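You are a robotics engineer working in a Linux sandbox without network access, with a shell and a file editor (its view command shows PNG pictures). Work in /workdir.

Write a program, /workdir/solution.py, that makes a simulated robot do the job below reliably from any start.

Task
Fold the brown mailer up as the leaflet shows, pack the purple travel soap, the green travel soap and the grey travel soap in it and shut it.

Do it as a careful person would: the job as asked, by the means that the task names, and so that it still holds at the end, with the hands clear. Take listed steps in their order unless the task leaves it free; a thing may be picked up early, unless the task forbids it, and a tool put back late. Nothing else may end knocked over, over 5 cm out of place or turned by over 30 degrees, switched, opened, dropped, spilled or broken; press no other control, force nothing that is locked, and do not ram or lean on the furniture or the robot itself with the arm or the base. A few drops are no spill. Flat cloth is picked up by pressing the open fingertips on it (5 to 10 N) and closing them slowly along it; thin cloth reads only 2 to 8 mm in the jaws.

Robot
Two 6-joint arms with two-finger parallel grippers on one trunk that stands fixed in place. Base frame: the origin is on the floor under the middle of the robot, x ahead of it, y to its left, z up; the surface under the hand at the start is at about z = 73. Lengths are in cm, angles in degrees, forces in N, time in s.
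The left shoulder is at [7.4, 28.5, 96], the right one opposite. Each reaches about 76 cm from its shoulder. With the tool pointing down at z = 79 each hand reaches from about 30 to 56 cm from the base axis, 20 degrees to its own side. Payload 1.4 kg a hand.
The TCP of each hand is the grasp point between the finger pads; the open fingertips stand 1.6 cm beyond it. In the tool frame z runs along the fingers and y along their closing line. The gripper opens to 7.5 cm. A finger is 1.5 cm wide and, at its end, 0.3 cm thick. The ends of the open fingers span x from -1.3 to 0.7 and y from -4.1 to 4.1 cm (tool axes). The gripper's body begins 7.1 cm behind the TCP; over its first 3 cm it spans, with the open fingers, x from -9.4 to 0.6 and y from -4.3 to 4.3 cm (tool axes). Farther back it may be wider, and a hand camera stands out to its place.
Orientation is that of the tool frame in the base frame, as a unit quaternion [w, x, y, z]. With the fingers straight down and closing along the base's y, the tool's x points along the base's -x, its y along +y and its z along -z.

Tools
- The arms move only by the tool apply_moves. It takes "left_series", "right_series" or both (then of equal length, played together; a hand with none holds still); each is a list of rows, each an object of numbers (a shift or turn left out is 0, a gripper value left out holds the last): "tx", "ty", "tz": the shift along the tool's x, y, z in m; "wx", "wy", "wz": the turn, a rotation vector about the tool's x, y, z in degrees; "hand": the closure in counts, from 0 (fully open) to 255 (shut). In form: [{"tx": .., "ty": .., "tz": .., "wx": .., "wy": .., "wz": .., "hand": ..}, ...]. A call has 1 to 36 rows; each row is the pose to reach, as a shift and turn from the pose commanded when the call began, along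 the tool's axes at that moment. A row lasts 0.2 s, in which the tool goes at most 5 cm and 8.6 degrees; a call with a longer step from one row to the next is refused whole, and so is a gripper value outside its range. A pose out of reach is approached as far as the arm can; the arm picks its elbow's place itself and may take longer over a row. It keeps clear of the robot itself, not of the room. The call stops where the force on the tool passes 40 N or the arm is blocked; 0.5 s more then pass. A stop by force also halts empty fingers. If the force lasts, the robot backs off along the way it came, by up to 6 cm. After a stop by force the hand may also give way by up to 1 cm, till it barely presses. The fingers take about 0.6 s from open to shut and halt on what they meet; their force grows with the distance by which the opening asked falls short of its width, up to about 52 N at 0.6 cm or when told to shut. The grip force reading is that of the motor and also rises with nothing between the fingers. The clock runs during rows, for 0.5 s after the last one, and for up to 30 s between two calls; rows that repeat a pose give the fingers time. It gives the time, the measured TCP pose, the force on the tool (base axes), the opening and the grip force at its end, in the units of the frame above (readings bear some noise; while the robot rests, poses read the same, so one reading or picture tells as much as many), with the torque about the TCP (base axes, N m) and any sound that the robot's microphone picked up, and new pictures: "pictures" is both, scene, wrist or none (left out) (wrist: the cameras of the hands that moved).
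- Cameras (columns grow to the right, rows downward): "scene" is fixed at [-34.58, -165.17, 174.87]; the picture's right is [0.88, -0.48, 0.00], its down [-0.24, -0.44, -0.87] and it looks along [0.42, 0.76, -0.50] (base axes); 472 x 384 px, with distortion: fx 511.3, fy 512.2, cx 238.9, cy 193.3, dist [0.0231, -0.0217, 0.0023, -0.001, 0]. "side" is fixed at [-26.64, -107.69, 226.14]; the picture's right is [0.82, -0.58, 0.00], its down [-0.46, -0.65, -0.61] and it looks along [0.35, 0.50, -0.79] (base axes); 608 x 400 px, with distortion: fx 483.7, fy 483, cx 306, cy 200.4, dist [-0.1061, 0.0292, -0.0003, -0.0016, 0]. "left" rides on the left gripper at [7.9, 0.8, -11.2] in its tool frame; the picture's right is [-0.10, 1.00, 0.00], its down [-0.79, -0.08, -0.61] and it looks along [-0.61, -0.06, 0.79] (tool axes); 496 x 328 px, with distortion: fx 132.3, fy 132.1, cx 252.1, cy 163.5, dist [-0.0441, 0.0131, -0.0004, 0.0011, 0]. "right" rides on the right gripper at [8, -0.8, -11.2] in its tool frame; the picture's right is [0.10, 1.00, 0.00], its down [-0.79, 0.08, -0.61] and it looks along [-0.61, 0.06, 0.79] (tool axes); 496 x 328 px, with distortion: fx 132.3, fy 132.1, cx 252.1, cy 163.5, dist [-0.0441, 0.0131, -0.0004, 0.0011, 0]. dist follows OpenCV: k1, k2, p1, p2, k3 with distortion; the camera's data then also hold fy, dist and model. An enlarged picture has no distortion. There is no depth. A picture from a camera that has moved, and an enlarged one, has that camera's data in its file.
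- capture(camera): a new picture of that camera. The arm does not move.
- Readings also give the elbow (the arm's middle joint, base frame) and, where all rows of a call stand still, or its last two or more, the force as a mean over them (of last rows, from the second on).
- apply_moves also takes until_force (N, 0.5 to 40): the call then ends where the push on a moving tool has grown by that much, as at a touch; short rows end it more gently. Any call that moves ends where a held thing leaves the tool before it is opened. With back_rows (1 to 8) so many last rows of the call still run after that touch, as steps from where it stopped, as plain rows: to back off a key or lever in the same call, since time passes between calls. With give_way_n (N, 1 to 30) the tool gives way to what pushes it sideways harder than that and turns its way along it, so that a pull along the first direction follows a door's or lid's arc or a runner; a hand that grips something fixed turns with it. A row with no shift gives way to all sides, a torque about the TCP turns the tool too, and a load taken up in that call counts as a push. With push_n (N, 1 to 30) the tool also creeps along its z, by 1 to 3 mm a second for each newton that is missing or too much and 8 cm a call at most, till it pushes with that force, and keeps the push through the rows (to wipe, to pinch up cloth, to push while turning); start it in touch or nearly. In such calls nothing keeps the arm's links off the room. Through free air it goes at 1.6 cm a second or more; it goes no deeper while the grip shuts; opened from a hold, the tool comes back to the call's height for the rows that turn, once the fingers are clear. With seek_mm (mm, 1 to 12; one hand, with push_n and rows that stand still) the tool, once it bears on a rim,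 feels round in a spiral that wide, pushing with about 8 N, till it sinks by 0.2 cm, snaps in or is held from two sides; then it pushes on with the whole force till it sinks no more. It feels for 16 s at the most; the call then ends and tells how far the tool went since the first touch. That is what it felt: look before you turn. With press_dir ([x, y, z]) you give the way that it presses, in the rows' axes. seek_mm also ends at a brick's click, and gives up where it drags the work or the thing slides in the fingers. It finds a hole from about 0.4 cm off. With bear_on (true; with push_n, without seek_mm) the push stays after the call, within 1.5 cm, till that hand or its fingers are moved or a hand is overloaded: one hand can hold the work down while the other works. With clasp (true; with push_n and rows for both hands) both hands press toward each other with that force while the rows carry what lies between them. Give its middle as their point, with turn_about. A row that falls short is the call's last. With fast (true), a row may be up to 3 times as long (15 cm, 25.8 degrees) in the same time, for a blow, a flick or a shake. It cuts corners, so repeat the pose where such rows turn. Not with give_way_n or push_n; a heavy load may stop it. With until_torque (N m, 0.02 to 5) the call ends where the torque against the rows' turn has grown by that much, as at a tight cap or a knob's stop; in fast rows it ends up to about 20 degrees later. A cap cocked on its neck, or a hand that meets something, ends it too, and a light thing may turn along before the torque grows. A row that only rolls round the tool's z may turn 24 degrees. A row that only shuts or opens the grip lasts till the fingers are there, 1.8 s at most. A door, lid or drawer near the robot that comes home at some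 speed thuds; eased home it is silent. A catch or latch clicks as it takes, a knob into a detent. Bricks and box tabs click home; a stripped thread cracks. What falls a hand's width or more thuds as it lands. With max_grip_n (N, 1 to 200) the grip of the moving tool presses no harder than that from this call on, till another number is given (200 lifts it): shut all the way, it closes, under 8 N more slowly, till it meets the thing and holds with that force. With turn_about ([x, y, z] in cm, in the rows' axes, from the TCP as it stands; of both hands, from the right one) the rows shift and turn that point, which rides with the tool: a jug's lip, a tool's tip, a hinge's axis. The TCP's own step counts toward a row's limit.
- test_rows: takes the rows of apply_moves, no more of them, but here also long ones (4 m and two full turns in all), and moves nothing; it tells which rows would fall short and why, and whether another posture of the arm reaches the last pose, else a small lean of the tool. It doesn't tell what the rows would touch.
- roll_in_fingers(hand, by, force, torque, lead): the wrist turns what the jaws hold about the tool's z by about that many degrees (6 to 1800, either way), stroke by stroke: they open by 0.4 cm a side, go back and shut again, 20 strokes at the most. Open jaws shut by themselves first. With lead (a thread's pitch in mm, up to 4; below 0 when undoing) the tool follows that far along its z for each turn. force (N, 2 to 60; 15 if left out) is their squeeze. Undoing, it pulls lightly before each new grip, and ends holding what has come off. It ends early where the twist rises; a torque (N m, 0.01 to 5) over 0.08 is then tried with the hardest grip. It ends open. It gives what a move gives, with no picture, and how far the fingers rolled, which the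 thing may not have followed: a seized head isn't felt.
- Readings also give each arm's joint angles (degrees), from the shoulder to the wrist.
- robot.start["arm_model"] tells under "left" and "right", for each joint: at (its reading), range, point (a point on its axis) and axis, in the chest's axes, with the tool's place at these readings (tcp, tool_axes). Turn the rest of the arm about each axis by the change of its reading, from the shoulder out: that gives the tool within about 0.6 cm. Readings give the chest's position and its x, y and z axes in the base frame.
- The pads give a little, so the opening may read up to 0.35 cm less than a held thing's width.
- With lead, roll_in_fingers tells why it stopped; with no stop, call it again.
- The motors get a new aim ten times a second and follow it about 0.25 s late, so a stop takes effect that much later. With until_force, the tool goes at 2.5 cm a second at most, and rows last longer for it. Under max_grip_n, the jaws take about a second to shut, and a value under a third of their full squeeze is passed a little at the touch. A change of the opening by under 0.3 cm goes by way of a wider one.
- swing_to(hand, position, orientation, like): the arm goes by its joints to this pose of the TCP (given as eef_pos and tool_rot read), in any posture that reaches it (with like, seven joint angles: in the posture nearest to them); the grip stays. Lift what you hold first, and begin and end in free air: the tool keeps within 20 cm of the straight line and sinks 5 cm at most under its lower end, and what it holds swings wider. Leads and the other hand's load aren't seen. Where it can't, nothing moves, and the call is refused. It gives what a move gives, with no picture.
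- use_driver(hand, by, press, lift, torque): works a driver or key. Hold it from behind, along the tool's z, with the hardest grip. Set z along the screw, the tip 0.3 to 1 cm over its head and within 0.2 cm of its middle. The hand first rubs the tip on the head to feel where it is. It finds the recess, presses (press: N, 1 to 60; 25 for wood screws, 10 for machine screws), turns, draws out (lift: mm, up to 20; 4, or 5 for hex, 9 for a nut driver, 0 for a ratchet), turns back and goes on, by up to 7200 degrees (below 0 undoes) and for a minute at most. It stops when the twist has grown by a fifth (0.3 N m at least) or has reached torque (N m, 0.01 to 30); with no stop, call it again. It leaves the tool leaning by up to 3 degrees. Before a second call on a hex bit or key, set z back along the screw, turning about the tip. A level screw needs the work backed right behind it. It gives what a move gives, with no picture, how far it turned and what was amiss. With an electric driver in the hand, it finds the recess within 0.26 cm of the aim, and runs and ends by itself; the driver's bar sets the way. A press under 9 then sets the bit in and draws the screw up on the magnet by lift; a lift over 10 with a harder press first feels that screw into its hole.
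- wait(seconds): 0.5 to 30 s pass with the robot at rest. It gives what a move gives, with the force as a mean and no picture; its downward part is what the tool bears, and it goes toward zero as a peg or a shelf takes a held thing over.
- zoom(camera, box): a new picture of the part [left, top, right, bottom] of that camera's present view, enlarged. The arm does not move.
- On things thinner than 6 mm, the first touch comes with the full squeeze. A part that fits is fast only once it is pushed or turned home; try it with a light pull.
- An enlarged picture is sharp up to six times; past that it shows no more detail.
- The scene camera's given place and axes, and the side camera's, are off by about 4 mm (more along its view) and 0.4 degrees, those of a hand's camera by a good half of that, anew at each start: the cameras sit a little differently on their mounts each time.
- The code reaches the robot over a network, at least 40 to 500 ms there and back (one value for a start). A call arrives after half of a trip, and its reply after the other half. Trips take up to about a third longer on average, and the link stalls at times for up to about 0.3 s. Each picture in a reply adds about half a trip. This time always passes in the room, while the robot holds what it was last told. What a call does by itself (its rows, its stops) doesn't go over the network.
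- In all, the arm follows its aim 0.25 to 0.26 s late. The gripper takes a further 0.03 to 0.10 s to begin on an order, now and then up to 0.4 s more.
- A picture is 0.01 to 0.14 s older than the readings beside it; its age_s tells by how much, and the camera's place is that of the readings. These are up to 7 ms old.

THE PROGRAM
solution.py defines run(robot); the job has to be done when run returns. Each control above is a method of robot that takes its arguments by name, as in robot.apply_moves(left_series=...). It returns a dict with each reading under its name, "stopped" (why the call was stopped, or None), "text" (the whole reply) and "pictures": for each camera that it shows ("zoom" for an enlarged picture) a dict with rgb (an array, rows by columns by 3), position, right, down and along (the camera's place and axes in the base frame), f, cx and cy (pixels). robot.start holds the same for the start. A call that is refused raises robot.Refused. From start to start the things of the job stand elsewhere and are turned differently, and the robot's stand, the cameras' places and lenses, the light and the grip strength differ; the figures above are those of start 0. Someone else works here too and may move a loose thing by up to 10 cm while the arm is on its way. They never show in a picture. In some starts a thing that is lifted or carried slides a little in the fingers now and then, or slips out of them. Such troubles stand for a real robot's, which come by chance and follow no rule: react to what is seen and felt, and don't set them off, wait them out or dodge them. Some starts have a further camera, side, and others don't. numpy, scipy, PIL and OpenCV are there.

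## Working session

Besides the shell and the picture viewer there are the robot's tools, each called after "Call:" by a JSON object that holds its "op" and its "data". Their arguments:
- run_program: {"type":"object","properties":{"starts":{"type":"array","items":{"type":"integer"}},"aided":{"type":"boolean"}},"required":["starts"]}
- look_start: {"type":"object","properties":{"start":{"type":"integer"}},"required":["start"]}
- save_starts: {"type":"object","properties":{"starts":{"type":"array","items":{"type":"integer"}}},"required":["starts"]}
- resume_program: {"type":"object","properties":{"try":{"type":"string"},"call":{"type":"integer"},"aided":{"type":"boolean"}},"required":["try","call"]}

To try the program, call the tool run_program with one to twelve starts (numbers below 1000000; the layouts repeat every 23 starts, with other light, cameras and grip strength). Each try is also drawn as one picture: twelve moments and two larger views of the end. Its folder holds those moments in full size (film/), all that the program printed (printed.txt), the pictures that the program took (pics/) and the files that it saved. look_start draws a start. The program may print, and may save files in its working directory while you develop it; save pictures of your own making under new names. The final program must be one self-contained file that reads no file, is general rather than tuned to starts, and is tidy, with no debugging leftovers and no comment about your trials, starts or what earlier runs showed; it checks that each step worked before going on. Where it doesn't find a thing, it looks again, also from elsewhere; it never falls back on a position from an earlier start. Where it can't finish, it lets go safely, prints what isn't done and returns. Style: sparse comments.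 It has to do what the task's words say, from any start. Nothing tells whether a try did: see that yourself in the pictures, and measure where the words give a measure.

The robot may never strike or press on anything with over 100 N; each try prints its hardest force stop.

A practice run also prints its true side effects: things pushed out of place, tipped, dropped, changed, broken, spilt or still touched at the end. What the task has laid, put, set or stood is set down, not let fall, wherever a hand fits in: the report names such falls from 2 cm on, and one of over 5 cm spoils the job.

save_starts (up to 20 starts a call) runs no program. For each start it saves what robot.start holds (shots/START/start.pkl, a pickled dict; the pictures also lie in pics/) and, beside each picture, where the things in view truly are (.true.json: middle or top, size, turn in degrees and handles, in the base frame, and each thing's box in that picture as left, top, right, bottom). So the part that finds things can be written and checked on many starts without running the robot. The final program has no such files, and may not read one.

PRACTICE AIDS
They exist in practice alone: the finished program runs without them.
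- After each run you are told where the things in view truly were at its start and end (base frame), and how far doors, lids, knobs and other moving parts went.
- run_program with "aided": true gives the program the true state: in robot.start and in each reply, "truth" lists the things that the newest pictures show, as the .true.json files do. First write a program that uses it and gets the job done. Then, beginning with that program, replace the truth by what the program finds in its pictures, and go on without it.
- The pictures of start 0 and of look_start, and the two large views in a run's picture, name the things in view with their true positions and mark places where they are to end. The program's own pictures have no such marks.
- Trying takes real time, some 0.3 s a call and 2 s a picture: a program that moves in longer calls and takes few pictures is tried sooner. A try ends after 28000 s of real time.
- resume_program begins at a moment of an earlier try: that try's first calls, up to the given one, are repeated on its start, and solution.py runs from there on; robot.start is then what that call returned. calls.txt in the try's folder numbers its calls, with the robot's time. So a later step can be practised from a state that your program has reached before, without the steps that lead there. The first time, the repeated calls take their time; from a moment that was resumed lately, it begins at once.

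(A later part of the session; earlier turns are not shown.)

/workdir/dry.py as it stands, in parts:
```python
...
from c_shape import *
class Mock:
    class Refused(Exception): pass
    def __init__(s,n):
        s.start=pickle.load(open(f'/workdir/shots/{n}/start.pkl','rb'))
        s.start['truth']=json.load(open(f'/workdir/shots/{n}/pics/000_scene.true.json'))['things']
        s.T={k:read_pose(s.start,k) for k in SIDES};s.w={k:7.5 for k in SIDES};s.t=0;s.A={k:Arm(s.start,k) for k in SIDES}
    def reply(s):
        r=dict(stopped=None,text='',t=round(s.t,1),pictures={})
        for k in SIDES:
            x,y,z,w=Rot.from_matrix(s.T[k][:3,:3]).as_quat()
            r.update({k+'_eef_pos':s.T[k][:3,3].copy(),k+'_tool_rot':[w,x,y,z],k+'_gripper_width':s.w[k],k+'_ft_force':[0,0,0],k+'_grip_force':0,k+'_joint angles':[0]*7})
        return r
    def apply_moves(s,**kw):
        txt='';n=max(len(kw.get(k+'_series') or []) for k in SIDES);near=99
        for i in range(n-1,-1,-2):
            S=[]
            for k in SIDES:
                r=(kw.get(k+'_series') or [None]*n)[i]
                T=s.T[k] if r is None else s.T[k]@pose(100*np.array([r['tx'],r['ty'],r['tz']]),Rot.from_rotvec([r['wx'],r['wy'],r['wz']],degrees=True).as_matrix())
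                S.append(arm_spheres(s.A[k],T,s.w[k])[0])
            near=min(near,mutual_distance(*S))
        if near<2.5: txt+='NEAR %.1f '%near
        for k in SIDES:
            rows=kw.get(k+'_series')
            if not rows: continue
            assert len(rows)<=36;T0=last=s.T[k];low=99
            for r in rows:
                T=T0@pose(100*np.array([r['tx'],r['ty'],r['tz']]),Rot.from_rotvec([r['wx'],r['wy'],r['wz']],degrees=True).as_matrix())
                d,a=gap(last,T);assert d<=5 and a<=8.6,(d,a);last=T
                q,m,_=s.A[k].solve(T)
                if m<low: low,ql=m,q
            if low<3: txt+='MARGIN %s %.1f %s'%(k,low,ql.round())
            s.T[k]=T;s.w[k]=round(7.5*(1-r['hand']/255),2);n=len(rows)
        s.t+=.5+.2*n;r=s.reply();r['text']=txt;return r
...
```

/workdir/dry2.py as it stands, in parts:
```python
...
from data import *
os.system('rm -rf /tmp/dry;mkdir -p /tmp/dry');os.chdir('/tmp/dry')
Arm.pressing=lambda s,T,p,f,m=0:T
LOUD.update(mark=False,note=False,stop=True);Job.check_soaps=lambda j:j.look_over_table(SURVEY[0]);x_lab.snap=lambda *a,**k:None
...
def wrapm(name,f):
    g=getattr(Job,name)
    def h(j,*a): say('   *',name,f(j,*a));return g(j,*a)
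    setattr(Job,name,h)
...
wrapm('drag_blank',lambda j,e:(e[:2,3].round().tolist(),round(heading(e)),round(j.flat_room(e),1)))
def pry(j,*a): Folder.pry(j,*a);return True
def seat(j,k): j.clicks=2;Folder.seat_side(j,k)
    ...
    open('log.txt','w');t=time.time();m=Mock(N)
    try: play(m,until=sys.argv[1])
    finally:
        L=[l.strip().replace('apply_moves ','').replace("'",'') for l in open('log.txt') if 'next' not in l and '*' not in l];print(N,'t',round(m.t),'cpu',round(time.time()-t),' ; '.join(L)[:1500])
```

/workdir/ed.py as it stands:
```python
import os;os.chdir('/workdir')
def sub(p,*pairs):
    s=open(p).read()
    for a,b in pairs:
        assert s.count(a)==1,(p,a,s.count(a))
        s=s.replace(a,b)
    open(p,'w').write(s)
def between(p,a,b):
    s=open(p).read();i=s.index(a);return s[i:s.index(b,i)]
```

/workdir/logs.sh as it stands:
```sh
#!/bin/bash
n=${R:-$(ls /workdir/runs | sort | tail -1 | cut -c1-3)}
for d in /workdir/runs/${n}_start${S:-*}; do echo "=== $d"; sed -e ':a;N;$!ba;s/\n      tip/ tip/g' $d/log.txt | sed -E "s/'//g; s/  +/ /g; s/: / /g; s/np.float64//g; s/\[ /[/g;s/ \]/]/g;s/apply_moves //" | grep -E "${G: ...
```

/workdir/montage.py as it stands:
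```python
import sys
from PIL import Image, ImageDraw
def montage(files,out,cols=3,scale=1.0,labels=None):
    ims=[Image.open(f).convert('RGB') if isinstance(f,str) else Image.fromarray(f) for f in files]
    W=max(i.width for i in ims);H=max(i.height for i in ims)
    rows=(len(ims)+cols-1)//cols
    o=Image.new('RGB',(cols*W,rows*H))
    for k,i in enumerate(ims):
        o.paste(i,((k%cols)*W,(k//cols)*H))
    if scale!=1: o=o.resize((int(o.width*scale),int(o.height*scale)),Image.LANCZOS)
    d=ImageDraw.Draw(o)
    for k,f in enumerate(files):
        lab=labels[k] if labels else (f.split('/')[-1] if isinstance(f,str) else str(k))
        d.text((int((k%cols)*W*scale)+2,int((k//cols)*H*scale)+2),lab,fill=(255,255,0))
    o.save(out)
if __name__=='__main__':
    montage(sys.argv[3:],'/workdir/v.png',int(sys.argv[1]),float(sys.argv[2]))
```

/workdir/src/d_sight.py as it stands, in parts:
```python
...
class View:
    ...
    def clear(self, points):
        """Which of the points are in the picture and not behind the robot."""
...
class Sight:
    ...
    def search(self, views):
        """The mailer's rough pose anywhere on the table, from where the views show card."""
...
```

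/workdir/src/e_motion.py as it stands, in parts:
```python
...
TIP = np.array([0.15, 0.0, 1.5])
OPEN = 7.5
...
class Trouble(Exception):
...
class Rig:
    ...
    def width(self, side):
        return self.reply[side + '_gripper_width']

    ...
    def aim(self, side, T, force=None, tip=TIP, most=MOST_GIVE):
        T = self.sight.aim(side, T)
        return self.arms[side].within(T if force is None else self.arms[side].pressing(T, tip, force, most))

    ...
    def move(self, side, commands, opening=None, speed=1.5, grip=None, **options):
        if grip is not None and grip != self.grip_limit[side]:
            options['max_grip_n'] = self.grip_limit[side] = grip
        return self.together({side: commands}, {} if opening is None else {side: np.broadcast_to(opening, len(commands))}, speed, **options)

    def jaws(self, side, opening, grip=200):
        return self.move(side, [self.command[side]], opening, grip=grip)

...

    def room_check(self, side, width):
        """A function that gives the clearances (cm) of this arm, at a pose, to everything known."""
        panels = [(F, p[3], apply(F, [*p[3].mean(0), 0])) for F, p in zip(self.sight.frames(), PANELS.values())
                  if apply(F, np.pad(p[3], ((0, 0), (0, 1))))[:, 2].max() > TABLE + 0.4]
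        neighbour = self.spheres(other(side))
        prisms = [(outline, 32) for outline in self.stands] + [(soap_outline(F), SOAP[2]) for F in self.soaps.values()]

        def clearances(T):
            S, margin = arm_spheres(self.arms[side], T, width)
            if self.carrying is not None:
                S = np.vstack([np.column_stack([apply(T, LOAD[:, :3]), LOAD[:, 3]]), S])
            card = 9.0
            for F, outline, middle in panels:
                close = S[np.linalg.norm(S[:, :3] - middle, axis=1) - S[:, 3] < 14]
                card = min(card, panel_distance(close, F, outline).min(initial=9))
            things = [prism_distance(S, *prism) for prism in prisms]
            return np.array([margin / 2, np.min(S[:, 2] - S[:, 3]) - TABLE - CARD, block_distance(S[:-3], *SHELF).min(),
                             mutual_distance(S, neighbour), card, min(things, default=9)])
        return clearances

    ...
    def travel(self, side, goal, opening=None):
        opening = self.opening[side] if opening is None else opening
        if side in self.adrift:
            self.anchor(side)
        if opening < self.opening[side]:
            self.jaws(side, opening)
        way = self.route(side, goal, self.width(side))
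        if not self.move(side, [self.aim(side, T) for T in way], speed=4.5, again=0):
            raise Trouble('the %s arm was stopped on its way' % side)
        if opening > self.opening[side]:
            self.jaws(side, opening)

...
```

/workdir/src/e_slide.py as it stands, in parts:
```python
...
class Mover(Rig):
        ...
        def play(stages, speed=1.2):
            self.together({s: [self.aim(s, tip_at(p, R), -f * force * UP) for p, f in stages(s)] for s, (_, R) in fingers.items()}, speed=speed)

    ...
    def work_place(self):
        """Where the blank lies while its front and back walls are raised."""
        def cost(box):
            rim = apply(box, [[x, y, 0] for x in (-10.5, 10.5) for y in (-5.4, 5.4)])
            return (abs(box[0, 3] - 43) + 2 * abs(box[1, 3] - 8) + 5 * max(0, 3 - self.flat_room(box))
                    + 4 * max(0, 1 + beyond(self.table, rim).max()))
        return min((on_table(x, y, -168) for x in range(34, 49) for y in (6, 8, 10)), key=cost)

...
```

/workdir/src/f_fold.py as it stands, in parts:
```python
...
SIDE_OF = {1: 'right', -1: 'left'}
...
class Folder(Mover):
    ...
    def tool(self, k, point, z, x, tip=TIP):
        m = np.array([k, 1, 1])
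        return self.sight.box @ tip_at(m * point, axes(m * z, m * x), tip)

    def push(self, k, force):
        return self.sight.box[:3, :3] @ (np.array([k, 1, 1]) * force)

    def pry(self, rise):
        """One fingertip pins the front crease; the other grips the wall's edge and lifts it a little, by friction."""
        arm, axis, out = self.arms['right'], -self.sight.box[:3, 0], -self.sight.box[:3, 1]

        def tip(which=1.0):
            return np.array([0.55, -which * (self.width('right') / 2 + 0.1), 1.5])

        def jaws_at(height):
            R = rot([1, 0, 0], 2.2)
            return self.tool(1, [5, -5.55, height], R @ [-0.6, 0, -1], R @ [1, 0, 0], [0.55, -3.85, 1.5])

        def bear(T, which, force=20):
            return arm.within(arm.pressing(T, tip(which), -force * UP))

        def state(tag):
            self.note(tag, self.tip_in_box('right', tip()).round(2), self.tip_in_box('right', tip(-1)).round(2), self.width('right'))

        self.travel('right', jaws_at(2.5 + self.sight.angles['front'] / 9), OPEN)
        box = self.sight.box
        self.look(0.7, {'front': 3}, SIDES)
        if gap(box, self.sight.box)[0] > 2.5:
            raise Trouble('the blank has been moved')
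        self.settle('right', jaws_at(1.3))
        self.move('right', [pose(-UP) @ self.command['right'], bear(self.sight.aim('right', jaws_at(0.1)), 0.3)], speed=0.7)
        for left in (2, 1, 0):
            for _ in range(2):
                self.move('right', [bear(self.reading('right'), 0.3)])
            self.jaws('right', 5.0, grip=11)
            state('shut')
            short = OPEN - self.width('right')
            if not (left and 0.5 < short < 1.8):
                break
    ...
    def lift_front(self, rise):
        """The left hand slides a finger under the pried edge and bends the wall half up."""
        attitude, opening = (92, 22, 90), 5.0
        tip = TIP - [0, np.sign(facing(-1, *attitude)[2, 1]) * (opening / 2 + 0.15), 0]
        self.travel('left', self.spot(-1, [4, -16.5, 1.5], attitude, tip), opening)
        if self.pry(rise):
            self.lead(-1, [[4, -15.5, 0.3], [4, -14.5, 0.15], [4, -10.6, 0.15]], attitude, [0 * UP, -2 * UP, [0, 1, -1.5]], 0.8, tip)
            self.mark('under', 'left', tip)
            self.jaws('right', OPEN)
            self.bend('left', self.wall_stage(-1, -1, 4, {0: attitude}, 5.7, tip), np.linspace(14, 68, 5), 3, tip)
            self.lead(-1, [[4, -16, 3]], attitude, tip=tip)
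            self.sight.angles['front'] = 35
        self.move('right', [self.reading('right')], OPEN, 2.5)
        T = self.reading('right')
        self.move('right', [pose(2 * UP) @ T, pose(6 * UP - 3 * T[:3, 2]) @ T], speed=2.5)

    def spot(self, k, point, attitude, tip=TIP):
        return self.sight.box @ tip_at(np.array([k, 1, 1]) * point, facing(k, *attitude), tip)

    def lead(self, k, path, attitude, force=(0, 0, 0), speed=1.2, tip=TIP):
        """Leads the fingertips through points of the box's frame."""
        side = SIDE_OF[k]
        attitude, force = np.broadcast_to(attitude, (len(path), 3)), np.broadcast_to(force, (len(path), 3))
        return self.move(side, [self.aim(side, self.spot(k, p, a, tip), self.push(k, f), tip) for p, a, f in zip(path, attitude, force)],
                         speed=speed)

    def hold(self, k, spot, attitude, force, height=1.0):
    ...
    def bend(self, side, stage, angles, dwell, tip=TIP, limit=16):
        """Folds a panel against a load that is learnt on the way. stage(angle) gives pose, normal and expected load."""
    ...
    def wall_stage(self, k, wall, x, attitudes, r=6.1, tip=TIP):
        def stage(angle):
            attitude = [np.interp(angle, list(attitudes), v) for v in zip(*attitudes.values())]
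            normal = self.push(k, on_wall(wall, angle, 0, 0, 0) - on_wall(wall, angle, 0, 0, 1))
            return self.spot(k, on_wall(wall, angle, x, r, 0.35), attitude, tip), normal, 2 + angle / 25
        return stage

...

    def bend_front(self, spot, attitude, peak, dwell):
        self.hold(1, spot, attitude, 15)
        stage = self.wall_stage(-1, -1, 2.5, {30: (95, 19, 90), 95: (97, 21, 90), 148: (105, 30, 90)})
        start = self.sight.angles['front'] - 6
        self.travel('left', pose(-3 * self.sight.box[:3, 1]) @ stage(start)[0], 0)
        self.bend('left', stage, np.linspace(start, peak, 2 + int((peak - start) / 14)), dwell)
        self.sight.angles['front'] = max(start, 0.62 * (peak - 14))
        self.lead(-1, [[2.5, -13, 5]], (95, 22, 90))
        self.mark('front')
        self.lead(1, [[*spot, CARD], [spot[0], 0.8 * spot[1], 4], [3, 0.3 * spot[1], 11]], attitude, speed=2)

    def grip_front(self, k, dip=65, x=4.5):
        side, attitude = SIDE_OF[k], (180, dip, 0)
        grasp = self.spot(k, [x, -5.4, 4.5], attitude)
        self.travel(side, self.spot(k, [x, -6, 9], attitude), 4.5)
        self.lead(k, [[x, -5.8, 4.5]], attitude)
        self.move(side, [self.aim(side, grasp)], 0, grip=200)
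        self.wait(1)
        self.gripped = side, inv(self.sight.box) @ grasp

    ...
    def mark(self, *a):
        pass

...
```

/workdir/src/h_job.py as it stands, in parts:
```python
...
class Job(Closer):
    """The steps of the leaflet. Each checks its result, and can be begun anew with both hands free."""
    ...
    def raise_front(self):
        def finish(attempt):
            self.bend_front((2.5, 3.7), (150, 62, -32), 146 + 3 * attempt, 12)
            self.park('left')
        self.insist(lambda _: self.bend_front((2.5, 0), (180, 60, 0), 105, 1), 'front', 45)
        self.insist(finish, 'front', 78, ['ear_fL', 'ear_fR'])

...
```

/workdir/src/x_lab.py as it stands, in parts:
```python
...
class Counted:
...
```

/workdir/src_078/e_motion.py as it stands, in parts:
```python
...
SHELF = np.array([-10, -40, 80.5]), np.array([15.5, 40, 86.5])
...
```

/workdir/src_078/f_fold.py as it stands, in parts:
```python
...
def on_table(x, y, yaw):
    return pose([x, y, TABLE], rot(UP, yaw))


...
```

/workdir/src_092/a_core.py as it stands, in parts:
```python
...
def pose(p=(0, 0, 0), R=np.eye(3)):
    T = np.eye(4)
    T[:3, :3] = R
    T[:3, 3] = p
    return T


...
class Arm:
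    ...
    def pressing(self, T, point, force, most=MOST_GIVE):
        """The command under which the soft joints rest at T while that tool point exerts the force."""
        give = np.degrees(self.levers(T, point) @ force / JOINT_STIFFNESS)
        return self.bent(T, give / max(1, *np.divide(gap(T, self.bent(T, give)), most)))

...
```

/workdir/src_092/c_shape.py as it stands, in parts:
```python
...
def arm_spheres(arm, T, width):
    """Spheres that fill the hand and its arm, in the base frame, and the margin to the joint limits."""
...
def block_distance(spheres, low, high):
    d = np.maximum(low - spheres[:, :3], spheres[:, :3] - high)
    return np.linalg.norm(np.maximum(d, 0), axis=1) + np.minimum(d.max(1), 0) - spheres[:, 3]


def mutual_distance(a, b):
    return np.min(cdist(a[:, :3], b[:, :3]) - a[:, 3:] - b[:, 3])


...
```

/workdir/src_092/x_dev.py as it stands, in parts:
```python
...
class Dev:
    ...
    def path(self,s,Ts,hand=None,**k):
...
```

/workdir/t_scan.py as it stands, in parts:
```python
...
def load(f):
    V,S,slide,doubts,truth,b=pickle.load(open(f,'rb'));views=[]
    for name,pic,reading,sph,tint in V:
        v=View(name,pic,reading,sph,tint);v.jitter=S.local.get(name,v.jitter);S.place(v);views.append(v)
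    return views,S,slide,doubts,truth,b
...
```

View /workdir/runs/093_start12/film.png

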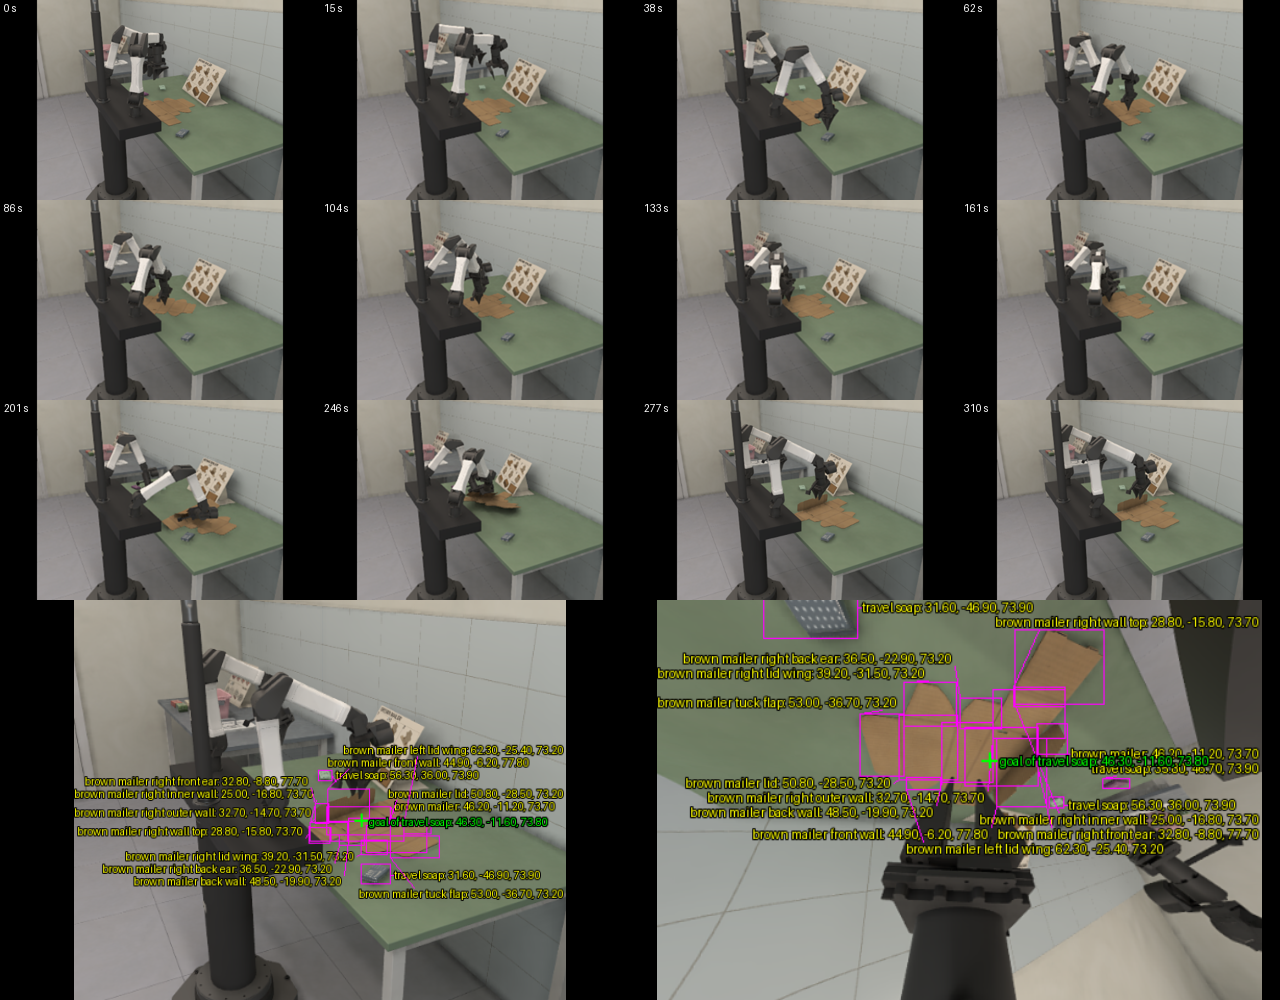

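```bash
cd /workdir; python3 - <<'E'
from ed import *
sub('dry.py',(between('dry.py',"        txt='';n=max","        for k in SIDES:\n            rows=kw"),"""        txt='';n=max(len(kw.get(k+'_series') or []) for k in SIDES);near=99;body={k:99 for k in SIDES}
        for i in range(n-1,-1,-2):
            S=[]
            for k in SIDES:
                r=(kw.get(k+'_series') or [None]*n)[i]
                T=s.T[k] if r is None else s.T[k]@pose(100*np.array([r['tx'],r['ty'],r['tz']]),Rot.from_rotvec([r['wx'],r['wy'],r['wz']],degrees=True).as_matrix())
                for A,B in GHOST[::-1][:60]:
                    if max(gap(A,T))<0.01: T=B;break
                S.append(arm_spheres(s.A[k],T,s.w[k])[0])
                if r is not None: body[k]=min(body[k],block_distance(S[-1][:-3],np.array([-10,-40,80.5]),np.array([15.5,40,86.5])).min())
            near=min(near,mutual_distance(*S))
        if near<3.5: txt+='NEAR %.1f '%near
        for k in SIDES:
            if body[k]<4: txt+='BODY %s %.1f '%(k[0],body[k])
"""),("class Mock:","""GHOST=[]
_pressing=Arm.pressing
def ghost(s,T,p,f,m=MOST_GIVE):
    GHOST.append((T,_pressing(s,T,p,f,m)));return T
class Mock:"""),("txt+='MARGIN %s %.1f %s'%(k,low,ql.round())","txt+='MARGIN %s %.1f'%(k[0],low)"))
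sub('dry2.py',("Arm.pressing=lambda s,T,p,f,m=0:T","Arm.pressing=ghost"),
("os.system('rm -rf /tmp/dry;mkdir -p /tmp/dry');os.chdir('/tmp/dry')","import tempfile;os.chdir(tempfile.mkdtemp())"),
("    try: play(m,until=sys.argv[1])","    try: play(m,until=sys.argv[1])"),
("if 'next' not in l and '*' not in l]","if 'next' not in l and ('*' not in l or os.environ.get('V'))]"),
("def pry(j,*a)","""_g=Counted.__getattr__
def ga(s,k):
    f=_g(s,k)
    def h(**kw):
        r=f(**kw)
        if r['text']: say('@'+'/'.join([x.name+':%d'%x.lineno*(i==0) for i,x in enumerate([x for x in traceback.extract_stack()[::-1] if x.filename.endswith(('f_fold.py','g_lid.py','e_slide.py'))][:2])]))
        return r
    return h
Counted.__getattr__=ga
wrapm('start_front',lambda j:say('AT',j.sight.box[:2,3].round()) or '')
def pry(j,*a)"""))
E
(python3 dry2.py start_front $(seq 0 11) > /tmp/a.txt 2>&1 & python3 dry2.py start_front $(seq 12 22) > /tmp/b.txt 2>&1; wait); cat /tmp/a.txt /tmp/b.txt | cut -c1-250; V=1 python3 dry2.py start_front $(seq 0 22) | grep -o 'drag_blank (\[[0-9., ]*\], -168' | awk '{print $2}' | sort | uniq -c; python3 dry2.py end 0 | sed 's/ ; ! /\n/g'
```

```text
0 t 70 cpu 4 ! 7 BODY l 3.3 ; @play:131/stroke ; ! 8 BODY l 3.3 ; @play:131/stroke ; ! 17 BODY l 3.7 ; @play:131/stroke ; ! 18 BODY l 3.7 BODY r 4.0 ; @play:131/stroke
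1 t 66 cpu 4 ! 18 BODY r 2.9 ; @play:131/stroke
2 t 83 cpu 5 
3 t 67 cpu 3 
4 t 70 cpu 5 
5 t 77 cpu 5 ! 10 BODY l 3.4 ; @slide_soap:176 ; ! 11 BODY l 2.3 ; @play:131/stroke ; ! 12 BODY l 3.0 ; @play:131/stroke
6 t 94 cpu 5 ! 12 BODY l 3.9 ; @play:131/stroke ; ! 13 BODY l 3.7 ; @play:131/stroke ; ! 20 BODY l 4.0 ; @drag_blank:225 ; ! 21 BODY l 3.4 ; @play:131/stroke ; ! 22 BODY l 3.4 BODY r 3.0 ; @play:131/stroke ; ! 23 BODY r 3.6 ; @play:131/stroke ; ! 24 
7 t 59 cpu 4 
8 t 50 cpu 5 
9 t 87 cpu 7 
10 t 66 cpu 5 
11 t 95 cpu 4 ! 22 BODY r 2.8 ; @play:131/stroke ; ! 23 BODY r 3.4 ; @play:131/stroke ; ! 26 BODY l 3.5 ; @play:131/stroke ; ! 27 BODY l 3.5 ; @play:131/stroke
12 t 76 cpu 6 ! 12 BODY l 3.5 ; @play:131/stroke ; ! 13 BODY l 3.5 ; @play:131/stroke ; ! 16 BODY l 3.6 ; @drag_blank:225 ; ! 17 BODY l 3.0 ; @play:131/stroke ; ! 18 BODY l 3.0 ; @play:131/stroke ; ! 22 BODY l 3.3 ; @play:131/stroke
13 t 71 cpu 4 ! 7 BODY l 3.2 ; @play:131/stroke ; ! 8 BODY l 3.2 ; @play:131/stroke ; ! 12 BODY r 3.5 ; @play:131/stroke ; ! 13 BODY r 3.5 ; @play:131/stroke
14 t 72 cpu 4 
15 t 58 cpu 3 
16 t 77 cpu 4 ! 16 BODY l 0.8 ; @drag_blank:225 ; ! 17 BODY l 0.3 ; @play:131/stroke ; ! 18 BODY l 0.3 ; @play:131/stroke
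17 t 64 cpu 4 ! 7 BODY r 3.6 ; @play:131/stroke ; ! 8 BODY r 3.7 ; @play:131/stroke
18 t 74 cpu 5 
19 t 73 cpu 8 
20 t 66 cpu 4 
21 t 106 cpu 7 
22 t 63 cpu 3 ! 17 BODY l 3.4 ; @play:131/stroke ; ! 18 BODY l 3.9 ; @play:131/stroke
      1 ([37.0,
      2 ([38.0,
      2 ([39.0,
      1 ([40.0,
      1 ([42.0,
     12 ([43.0,
      1 ([44.0,
      3 ([45.0,
0 t 609 cpu 16 ! 7 BODY l 3.3 ; @play:131/stroke
8 BODY l 3.3 ; @play:131/stroke
17 BODY l 3.7 ; @play:131/stroke
18 BODY l 3.7 BODY r 4.0 ; @play:131/stroke ; AT [37.  8.]
26 BODY r -0.7 ; @pry:41/lift_front
27 BODY r -0.7 ; @pry:41/lift_front
28 BODY r -0.7 ; @pry:46/lift_front
29 BODY r -0.7 ; @pry:47/lift_front
30 BODY r 2.9 ; @pry:50/lift_front
31 BODY r 2.9 ; @pry:50/lift_front
32 BODY r 2.9 ; @pry:51/lift_front
33 BODY r 2.0 ; @pry:61/lift_front
35 BODY r 2.0 ; @lift_front:75
36 BODY r 2.0 ; @press:112/bend
37 BODY r 2.1 ; @press:112/bend
38 BODY r 2.0 ; @press:112/bend
39 BODY r 1.9 ; @press:112/bend
40 BODY r 1.7 ; @press:112/bend
42 BODY r 2.0 ; @press:112/bend
44 BODY r 2.0 ; @lift_front:79
45 BODY r -1.0 ; @lift_front:81 ; AT [37.  8.]
46 BODY r 0.5 ; @under_lid:143
47 BODY r 2.1 ; @under_lid:143
72 BODY r 2.0 ; @hold:96/bend_front
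73 BODY r 2.5 ; @lead:90/hold
74 BODY r 1.5 ; @lead:90/hold
76 BODY r 1.5 ; @press:112/bend
77 BODY r 1.4 ; @press:112/bend
78 BODY r 1.4 ; @press:112/bend
79 BODY r 1.3 ; @press:112/bend
80 BODY r 1.2 ; @press:112/bend
81 BODY r 1.1 ; @press:112/bend
82 NEAR 2.7 BODY r 1.1 ; @press:112/bend
84 BODY r 1.5 ; @press:112/bend
86 BODY r 3.4 ; @lead:90/bend_front
87 BODY r 3.3 ; @hold:96/bend_front
88 BODY r 3.7 ; @lead:90/hold
89 BODY r 2.8 ; @lead:90/hold
91 BODY r 2.8 ; @press:112/bend
92 BODY r 2.7 
```

```bash
cd /workdir; cat > t_pry.py <<'E'
import sys,pickle
sys.path.insert(0,'/workdir/src')
from x_lab import *
n,j=pickle.load(open('runs/087_start9/raise_front.pkl','rb'))
def ev(side,T,w,F=None,tip=TIP):
    A=j.arms[side];out=[]
    for P in [T]+([A.pressing(T,tip,F)] if F is not None else []):
        S,m=arm_spheres(A,P,w);out.append((m,block_distance(S[:-3],*SHELF).min()))
    return tuple(np.min(out,0).round().astype(int).tolist())
for lean in (0.6,0.45):
  for bx in (35,37,39,41,43,45,47):
    j.sight.box=on_table(bx,8,-166);R=rot([1,0,0],2.2)
    print(lean,bx,'pry',[ev('right',j.tool(1,[x,-5.55,3],R@[-lean,0,-1],R@[1,0,0],[.55,-3.85,1.5]),7.5,-20*UP) for x in (5,2.6,-2.6,-5)],
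      'under',[ev('left',j.spot(-1,[x,-14,.3],(92,22,90)),5) for x in (4,2.5,-2.5,-4)],
      'hold1',[ev('right',j.spot(1,[x,0,.3],(180,60,0)),0,-15*UP) for x in (2.5,0,-2.5,-5)],
      'hold2',[ev('right',j.spot(1,[x,3.7,.3],(150,62,-32)),0,-15*UP) for x in (2.5,0,-2.5,-5)]) if lean==.6 or bx in(37,43) else 0
E
python3 t_pry.py | tr -d ','; grep -n "k, \[x, -5.4\|def lead" src/f_fold.py
```

```text
0.6 35 pry [(27 -3) (22 -1) (10 2) (4 4)] under [(21 8) (21 6) (21 2) (21 1)] hold1 [(55 0) (48 2) (41 4) (34 6)] hold2 [(40 1) (33 3) (26 6) (19 8)]
0.6 37 pry [(24 -1) (19 0) (6 4) (0 6)] under [(21 9) (21 8) (21 3) (21 2)] hold1 [(51 2) (44 4) (37 6) (29 8)] hold2 [(36 3) (29 5) (22 7) (14 10)]
0.6 39 pry [(21 0) (16 1) (3 6) (-4 6)] under [(20 11) (20 10) (20 5) (20 4)] hold1 [(47 3) (39 5) (32 8) (24 10)] hold2 [(32 5) (25 7) (17 9) (9 12)]
0.6 41 pry [(18 1) (13 3) (-1 8) (-8 7)] under [(20 13) (20 12) (20 7) (20 6)] hold1 [(42 5) (35 7) (27 9) (19 12)] hold2 [(28 7) (20 9) (12 11) (4 14)]
0.6 43 pry [(15 3) (9 5) (-5 7) (-12 7)] under [(20 15) (20 14) (20 9) (20 8)] hold1 [(38 7) (30 9) (22 11) (14 14)] hold2 [(23 8) (15 11) (7 13) (-1 11)]
0.6 45 pry [(12 4) (5 7) (-10 7) (-17 8)] under [(20 17) (20 16) (20 11) (20 10)] hold1 [(33 8) (25 11) (16 13) (8 15)] hold2 [(18 10) (10 13) (2 13) (-6 9)]
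0.6 47 pry [(8 6) (1 9) (-14 8) (-21 8)] under [(20 19) (20 18) (20 13) (20 12)] hold1 [(28 10) (19 13) (11 15) (2 14)] hold2 [(13 12) (5 14) (-3 9) (-12 10)]
0.45 37 pry [(17 -1) (11 0) (-2 5) (-9 6)] under [(21 9) (21 8) (21 3) (21 2)] hold1 [(51 2) (44 4) (37 6) (29 8)] hold2 [(36 3) (29 5) (22 7) (14 10)]
0.45 43 pry [(7 4) (0 6) (-15 7) (-22 8)] under [(20 15) (20 14) (20 9) (20 8)] hold1 [(38 7) (30 9) (22 11) (14 14)] hold2 [(23 8) (15 11) (7 13) (-1 11)]
86:    def lead(self, k, path, attitude, force=(0, 0, 0), speed=1.2, tip=TIP):
166:        grasp = self.spot(k, [x, -5.4, 4.5], attitude)
```

```bash
cd /workdir; python3 - <<'E'
from ed import *
sub('src/f_fold.py',
("""    def pry(self, rise):
        \"\"\"One""","""    def pry_pose(self, x, lean, height):
        R = rot([1, 0, 0], 2.2)
        return self.tool(1, [x, -5.55, height], R @ [-lean, 0, -1], R @ [1, 0, 0], [0.55, -3.85, 1.5])

    def pry(self, x, lean, rise):
        \"\"\"One"""),
("""        def jaws_at(height):
            R = rot([1, 0, 0], 2.2)
            return self.tool(1, [5, -5.55, height], R @ [-0.6, 0, -1], R @ [1, 0, 0], [0.55, -3.85, 1.5])

""",""),
("jaws_at(2.5 + self","self.pry_pose(x, lean, 2.5 + self"),("jaws_at(1.3)","self.pry_pose(x, lean, 1.3)"),("jaws_at(0.1)","self.pry_pose(x, lean, 0.1)"),
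(between('src/f_fold.py',"        self.travel('left', self.spot(-1, [4, -16.5","    def spot("),"""        x, lean = max(((x, lean) for lean in (0.6, 0.45, 0.3, 0.17) for x in (5, 2.7)),
                      key=lambda option: self.elbow_room('right', self.pry_pose(*option, 2.5)))
        self.travel('left', self.spot(-1, [9 - x, -16.5, 1.5], attitude, tip), opening)
        if self.pry(x, lean, rise):
            self.lead(-1, [[9 - x, y, z] for y, z in ((-15.5, 0.3), (-14.5, 0.15), (-10.6, 0.15))], attitude,
                      [0 * UP, -2 * UP, [0, 1, -1.5]], 0.8, tip)
            self.mark('under', 'left', tip)
            self.jaws('right', OPEN)
            self.bend('left', self.wall_stage(-1, -1, 9 - x, {0: attitude}, 5.7, tip), np.linspace(14, 68, 5), 3, tip)
            self.lead(-1, [[9 - x, -16, 3]], attitude, tip=tip)
            self.sight.angles['front'] = 35
        self.move('right', [self.aim('right', self.pry_pose(x, lean, 0.3))], OPEN, 2.5)
        self.move('right', [self.aim('right', pose(self.push(1, [0, -y, 0])) @ self.pry_pose(x, lean, height))
                            for y, height in ((0, 3), (0, 7))], speed=2.5)

"""),
("""        self.hold(1, spot, attitude, 15)
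        stage = self.wall_stage(-1, -1, 2.5,""","""        x = max((2.5, 0, -2.5), key=lambda x: self.elbow_room('right', self.spot(1, [x, y, CARD], attitude)))
        self.hold(1, (x, y), attitude, 15)
        stage = self.wall_stage(-1, -1, 5 - x,"""),
("def bend_front(self, spot,","def bend_front(self, y,"),
("self.lead(-1, [[2.5, -13, 5]], (95, 22, 90))","self.lead(-1, [[5 - x, -13, 5]], (95, 22, 90))"),
("[[*spot, CARD], [spot[0], 0.8 * spot[1], 4], [3, 0.3 * spot[1], 11]]","[[x, y, CARD], [x, 0.8 * y, 4], [x + 0.5, 0.3 * y, 11]]"))
sub('src/f_fold.py',("""[self.aim('right', pose(self.push(1, [0, -y, 0])) @ self.pry_pose(x, lean, height))
                            for y, height in ((0, 3), (0, 7))], speed""","[self.aim('right', self.pry_pose(x, lean, height)) for height in (3, 7)], speed"))
sub('src/h_job.py',("self.bend_front((2.5, 3.7),","self.bend_front(3.7,"),("self.bend_front((2.5, 0),","self.bend_front(0,"))
sub('src/e_motion.py',("    def room_check(self","""    def elbow_room(self, side, T):
        \"\"\"How far the command for this pose keeps from the joints' limits and from the robot's body; 4 is ample.\"\"\"
        S, margin = arm_spheres(self.arms[side], self.sight.aim(side, T), OPEN)
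        return min(margin / 3, block_distance(S[:-3], *SHELF).min() - 1.5, 4)

    def room_check(self"""),
("""            self.jaws(side, opening)
        way =""","""            self.jaws(side, opening)
            if self.width(side) > opening + 0.12 and self.reply[side + '_grip_force'] > 20:
                raise Trouble('the %s hand has caught something' % side)
        way ="""))
sub('src/e_slide.py',("2 * abs(box[1, 3] - 8)","2 * abs(box[1, 3] - np.interp(box[0, 3], [37, 43], [2, 6]))"),("for y in (6, 8, 10)), key=cost)","for y in range(0, 11, 2)), key=cost)"))
sub('dry2.py',("def pry(j,*a): Folder","def pry(j,*a): say('PRY',a);Folder"))
sub('dry.py',("body[k]<4:","body[k]<3.2:"),("near<3.5","near<3"))
E
cat > t_ph1.py <<'E'
import sys,re
src=open('dry2.py').read().split("for N in map")[0];exec(src)
Job.lay_out=lambda j:(setattr(j.sight,'box',on_table(*P)),setattr(j,'stands',[]),j.soaps.clear())
Job.work_place=lambda j:j.sight.box
N=9
for P in eval(sys.argv[1]):
    open('log.txt','w');play(Mock(N),until='ears_right')
    L=open('log.txt').read();W={}
    for a,b in re.findall(r'! \d+ apply_moves (.*)\n@(.*)',L):
        for k,v in re.findall(r'(NEAR|BODY .|MARGIN .) (-?[\d.]+)',a): W[k,b]=min(W.get((k,b),99),float(v))
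    print(P,re.findall('PRY.*|TROU.*',L),{'%s %s'%k:v for k,v in W.items()})
E
python3 t_ph1.py "[(35,2,-168),(37,2,-165),(39,4,-165),(40,4,-171),(41,4,-165),(43,6,-165),(46,6,-171)]"
```

```text
(35, 2, -168) ['PRY (2.7, 0.17, 10)'] {'NEAR pry:41/lift_front': 1.8, 'BODY r pry:41/lift_front': 3.0, 'NEAR pry:46/lift_front': 1.1, 'BODY r pry:46/lift_front': 3.0, 'NEAR pry:47/lift_front': 0.9, 'BODY r pry:47/lift_front': 1.9, 'NEAR pry:50/lift_front': 2.5, 'BODY r pry:50/lift_front': 1.9, 'NEAR pry:51/lift_front': 2.5, 'BODY r pry:51/lift_front': 1.9, 'NEAR pry:61/lift_front': 2.6, 'BODY r pry:61/lift_front': 1.8, 'NEAR lead:92/lift_front': 2.3, 'NEAR lift_front:78': 2.4, 'BODY r lift_front:78': 1.8, 'NEAR press:114/bend': -0.3, 'BODY r press:114/bend': 1.7, 'NEAR lift_front:82': -0.1, 'BODY r lift_front:82': 3.0, 'NEAR lift_front:83': 1.1, 'BODY r lift_front:83': 3.1, 'BODY r grip_front:170': 2.0, 'BODY r lead:92/grip_front': -1.0, 'BODY r grip_front:172': -0.9, 'BODY r shift_box:179': -0.7}
(37, 2, -165) ['PRY (2.7, 0.17, 10)'] {'NEAR pry:41/lift_front': 1.8, 'NEAR pry:46/lift_front': 1.1, 'NEAR pry:47/lift_front': 0.9, 'NEAR pry:50/lift_front': 2.4, 'NEAR pry:51/lift_front': 2.4, 'NEAR pry:61/lift_front': 2.6, 'NEAR lead:92/lift_front': 2.2, 'NEAR lift_front:78': 2.6, 'NEAR press:114/bend': -0.5, 'NEAR lift_front:82': -0.1, 'NEAR lift_front:83': 1.1, 'BODY r lead:92/hold': 3.1, 'BODY r press:114/bend': 2.9, 'BODY r grip_front:170': 2.9, 'BODY r lead:92/grip_front': 0.9, 'BODY r grip_front:172': 1.0, 'BODY r shift_box:179': 1.1}
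(39, 4, -165) ['PRY (2.7, 0.3, 10)'] {'NEAR pry:41/lift_front': 2.9, 'NEAR pry:46/lift_front': 2.2, 'NEAR pry:47/lift_front': 2.0, 'NEAR press:114/bend': 0.7, 'BODY r press:114/bend': 2.6, 'NEAR lift_front:82': 1.0, 'NEAR lift_front:83': 2.2, 'BODY r lead:92/hold': 2.8, 'BODY r lead:92/grip_front': 2.9, 'BODY r grip_front:172': 3.0, 'BODY r shift_box:179': 2.7}
(40, 4, -171) ['PRY (2.7, 0.45, 10)'] {'NEAR press:114/bend': 0.2, 'NEAR lift_front:82': 2.3}
(41, 4, -165) ['PRY (2.7, 0.45, 10)'] {'NEAR lift_front:82': 2.3, 'NEAR press:114/bend': 0.8}
(43, 6, -165) ['PRY (2.7, 0.6, 10)'] {'NEAR press:114/bend': 1.0}
(46, 6, -171) ['PRY (5, 0.6, 10)'] {'NEAR press:114/bend': 0.6}
```

```bash
cd /workdir; sed -i 's/9 - x/8.5/g' src/f_fold.py; python3 - <<'E'
from ed import *
sub('src/f_fold.py',("""        side, attitude = SIDE_OF[k], (180, dip, 0)
        grasp =""","""        side, attitude = SIDE_OF[k], (180, dip, 0)
        x = max((x, 2.5, -2.5), key=lambda x: min(2.5, self.elbow_room(side, self.spot(k, [x, -5.4, 4.5], attitude))))
        grasp ="""))
E
python3 t_ph1.py "[(35,2,-168),(37,2,-165),(37,2,-172),(39,4,-165),(41,4,-165),(43,6,-165),(46,6,-171)]"; S=21 N=200 C=200 G='look|#|next|TROU' ./logs.sh | sed -n '/next fold_wings/,$p' | sed -E 's/\{[^}]*(wing[RL] -?[0-9]+)[^}]*\}/\1/' | cut -c1-170 | head -32
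```

```text
(35, 2, -168) ['PRY (2.7, 0.17, 10)'] {'BODY r pry:41/lift_front': 3.0, 'NEAR pry:46/lift_front': 2.8, 'BODY r pry:46/lift_front': 3.0, 'NEAR pry:47/lift_front': 2.5, 'BODY r pry:47/lift_front': 1.9, 'BODY r pry:50/lift_front': 1.9, 'BODY r pry:51/lift_front': 1.9, 'BODY r pry:61/lift_front': 1.8, 'BODY r lift_front:78': 1.8, 'BODY r press:114/bend': 1.7, 'NEAR press:114/bend': 0.4, 'NEAR lift_front:82': 2.1, 'BODY r lift_front:82': 3.0, 'NEAR lift_front:83': 2.7, 'BODY r lift_front:83': 3.1}
(37, 2, -165) ['PRY (2.7, 0.17, 10)'] {'NEAR pry:46/lift_front': 2.8, 'NEAR pry:47/lift_front': 2.5, 'NEAR press:114/bend': 0.7, 'NEAR lift_front:82': 2.1, 'NEAR lift_front:83': 2.7, 'BODY r lead:92/hold': 3.1, 'BODY r press:114/bend': 2.9}
(37, 2, -172) ['PRY (2.7, 0.17, 10)'] {'NEAR pry:46/lift_front': 2.8, 'NEAR pry:47/lift_front': 2.5, 'NEAR press:114/bend': 0.1, 'NEAR lift_front:82': 2.1, 'NEAR lift_front:83': 2.7, 'BODY r lead:92/hold': 2.9, 'BODY r press:114/bend': 2.9}
(39, 4, -165) ['PRY (2.7, 0.3, 10)'] {'NEAR press:114/bend': 0.7, 'BODY r press:114/bend': 2.6, 'BODY r lead:92/hold': 2.8}
(41, 4, -165) ['PRY (2.7, 0.45, 10)'] {'NEAR press:114/bend': 0.8}
(43, 6, -165) ['PRY (2.7, 0.6, 10)'] {'NEAR press:114/bend': 1.0}
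(46, 6, -171) ['PRY (5, 0.6, 10)'] {'NEAR press:114/bend': 0.6}
== next fold_wings 474 t 912.5
 look 480 [41.3 0.2] -91 true ([41.7, 0.0], -92.0) 0.81 front 88/89 back 87/85
# 487 60 ([41.7, 0.3], -92.0, 0) wingR 45 tip [12.65 5.56 13.17] F [-2.6 -0.9 -0.2] w 3.68
# 489 135 ([41.7, 0.4], -91.0, 0) wingR 136 tip [6.77 6.65 13.62] F [-2.7 0.8 -1.1] w 5.75
# 492 peak ([41.8, 0.6], -90.0, 0) wingR 168 tip [4.88 7.42 13.49] F [-3.3 0.3 -0.9] w 2.16
# 494 off ([41.8, 0.6], -90.0, 0) wingR 100 tip [14.51 4.23 13.67] F [0.9 -0.4 0.7] w 4.51
 look 495 [41.5 0.7] -89 true ([41.8, 0.6], -90.0) 0.85 front 88/89 back 87/86 wingR 96/?
 look 501 [41.5 0.7] -90 true ([41.8, 0.6], -90.0) 0.89 front 88/? back 87/?
 look 510 [41.2 -0.3] -89 true ([41.5, -0.3], -89.0) 0.84 front 87/89 back 86/86
# 517 60 ([41.5, -0.5], -89.0, 0) wingR 100 tip [-12.73 5.78 13.15] F [2.6 -1.2 -0.2] w 3.61
# 519 135 ([41.6, -0.8], -91.0, 0) wingL 137 tip [-6.72 6.81 13.54] F [2.1 0.4 -0.6] w 5.73
# 522 peak ([41.7, -1.1], -91.0, 0) wingL 169 tip [-4.54 7.43 13.32] F [1.8 -0. -0.5] w 2.19
# 524 off ([41.7, -1.1], -91.0, 0) wingL 100 tip [-14.47 4.45 13.56] F [-1. -0.3 0.7] w 4.55
 look 525 [41.4 -1.] -91 true ([41.7, -1.1], -91.0) 0.80 front 89/90 back 87/87 wingL 48/?
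# 532 60 ([41.7, -1.1], -91.0, 0) wingL 100 tip [-11.74 4.62 13.58] F [0.3 0.2 -0.1] w 3.66
# 534 135 ([41.7, -1.1], -91.0, 0) wingL 140 tip [-6.35 6.26 13.82] F [0.9 0.3 -0.5] w 5.75
# 537 peak ([41.7, -1.1], -91.0, 0) wingL 172 tip [-4.67 7.11 13.47] F [2.6 0. -1.7] w 2.02
# 539 off ([41.7, -1.1], -91.0, 0) wingL 103 tip [-14.56 3.99 13.36] F [-1. -0.9 0.3] w 4.53
 look 540 [41.4 -1.] -91 true ([41.7, -1.1], -91.0) 0.79 front 89/90 back 87/87 wingL 42/?
# 547 60 ([41.7, -1.1], -91.0, 0) wingL 103 tip [-11.65 4.69 13.59] F [-0.3 -0.3 0.1] w 3.7
# 549 135 ([41.7, -1.1], -91.0, 0) wingL 138 tip [-6.36 6.18 13.86] F [1.1 0.5 -0.9] w 5.7
# 552 peak ([41.8, -1.2], -92.0, 0) wingL 172 tip [-4.88 7.35 13.52] F [4.3 0.9 -2.] w 1.91
# 554 off ([41.8, -1.2], -92.0, 0) wingL 104 tip [-14.56 4.04 13.4] F [-0.8 -0.5 0.5] w 4.58
 look 555 [41.5 -1.2] -92 true ([41.8, -1.2], -92.0) 0.80 front 89/90 back 87/87 wingL 54/?
TROUBLE fold_wings 558 the fold "wingL" springs back too far [fold_wings, insist]
# 559 trouble ([41.8, -1.2], -92.0, 0) wingR 99
 look 566 [41.6 -1.1] -92 true ([41.8, -1.2], -92.0) 0.91 front 88/? back 88/? wingR 99/99 wingL 104/104
== next fold_tuck 569 t 1081.8
 look 577 [43.2 -0.9] -93 true ([43.4, -1.0], -93.0) 0.85 front 88/90 back 88/87 tuck 45/44
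# 581 fold_tuck ([43.4, -1.0], -93.0, 0) {}
== next shut 581 t 1103.5
# 585 6 ([43.4, -1.0], -93.0, 0) wingL 103 tip [-0.26 0.91 19.45] F [-1. -0.5 -3.2] w 7.5
```

```bash
cd /workdir; S=21 N=200 C=260 G='look|#|next|TROU' ./logs.sh | sed -n '/next shut/,$p' | python3 -c "
import sys,re
for l in list(sys.stdin)[:22]:
    m=re.search(r'\{(.*?)(\}|$)',l)
    if m: l=l[:m.start()]+' '.join(re.findall(r'(?:lid|tuck|wing.|back) -?\d+',m[1]))+l[m.end():]
    print(l.rstrip()[:170])
"; rm v.png; python3 montage.py 4 0.8 $(ls runs/093_start21/snaps/0{58[5-9],59,60[0-3]}*.png | head -8)
```

```text
== next shut 581 t 1103.5
# 585 6 ([43.4, -1.0], -93.0, 0) tuck 64 lid 17 wingR 99 wingL 103 back 91 tip [-0.26 0.91 19.45] F [-1. -0.5 -3.2] w 7.5
# 587 4 ([45.1, -0.7], -95.0, 0) tuck 95 lid 45 wingR 99 wingL 103 back 91 tip [-0.66 -1.53 12.94] F [0.2 1.3 -1.5] w 4.35
# 589 4 ([45.2, -0.7], -95.0, 0) tuck 91 lid 65 wingR 99 wingL 103 back 91 tip [-0.61 -3.04 9.96] F [-0.1 2.2 -1.6] w 4.37
# 591 2 ([45.4, -1.5], -93.0, 0) tuck 62 lid 76 wingR 99 wingL 103 tip [0.49 -4.18 8.78] F [-0.6 2.6 -3.9] w 3.68
# 593 1 ([45.4, -1.5], -93.0, 0) tuck 60 lid 78 wingR 99 wingL 103 tip [0.79 -4.78 7.85] F [-0.6 1.6 -3.3] w 5.45
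# 595 5 ([45.4, -1.5], -93.0, 0) tuck 42 lid 86 wingR 99 wingL 103 tip [0.43 -5.16 5.46] F [-2.5 3.1 -8.7] w 7.47
# 597 1 ([45.4, -1.5], -93.0, 0) tuck 37 lid 86 wingR 99 wingL 103 tip [0.58 -5.18 5.25] F [-1.9 2. -13.1] w 7.5
# 600 1 ([45.4, -1.5], -93.0, 0) tuck 40 lid 86 wingR 99 wingL 103 tip [0.45 -4.9 5.56] F [-1.9 1.4 -3.5] w 7.45
 look 603 [45.2 -1.4] -93 true ([45.4, -1.5], -93.0) 0.86 front 88/? back 91/? lid 53/? tuck 42/?
# 609 6 ([45.4, -1.5], -93.0, 0) tuck 41 lid 54 wingR 99 wingL 103 back 91 tip [-0. -1.04 17.86] F [0.3 -0. 0.5] w 7.45
# 611 4 ([46.7, -1.6], -96.0, 0) tuck 47 lid 68 wingR 99 wingL 103 back 91 tip [-0.18 -2.41 12.23] F [-0.5 1.9 -1.2] w 4.32
# 613 4 ([46.7, -1.6], -96.0, 0) tuck 47 lid 85 wingR 99 wingL 103 back 91 tip [-0.18 -3.59 9.63] F [-0.3 2.2 -1.5] w 4.32
# 615 2 ([47.0, -1.6], -96.0, 0) tuck 51 lid 84 wingR 99 wingL 103 back 91 tip [0.85 -4.56 7.99] F [-0.1 1.6 -2.7] w 3.7
# 617 1 ([47.0, -1.6], -95.0, 0) tuck 54 lid 83 wingR 99 wingL 103 back 91 tip [1.08 -5.27 7.04] F [-0.4 1.4 -2.1] w 5.5
# 619 5 ([47.5, -1.4], -96.0, 0) tuck 41 lid 86 wingR 99 wingL 103 back 91 tip [0.5 -5.22 5.45] F [-2.2 2.9 -8.5] w 7.5
# 621 1 ([47.5, -1.4], -96.0, 0) tuck 36 lid 87 wingR 99 wingL 103 back 91 tip [0.56 -5.34 5.18] F [-3.2 4.5 -15.1] w 7.5
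# 624 1 ([47.5, -1.4], -96.0, 0) tuck 40 lid 86 wingR 99 wingL 103 back 91 tip [0.26 -5.07 5.62] F [-2.6 3.4 -4.7] w 7.47
 look 627 [47.2 -1.4] -96 true ([47.5, -1.4], -96.0) 0.79 front 87/? back 92/? lid 50/? tuck 91/?
# 633 6 ([48.6, -1.4], -97.0, 0) tuck 52 lid 54 wingR 99 wingL 103 back 91 tip [-0.05 -0.22 15.02] F [0.4 -0.4 0.3] w 7.45
# 635 4 ([49.5, -1.5], -98.0, 0) tuck 53 lid 65 wingR 99 wingL 103 back 91 tip [-0.16 -2.69 11.88] F [0.4 0.6 0.3] w 4.3
# 637 4 ([49.5, -1.5], -98.0, 0) tuck 53 lid 80 wingR 99 wingL 103 tip [-0.13 -3.77 9.36] F [-0.4 1.9 -1.7] w 4.28
```

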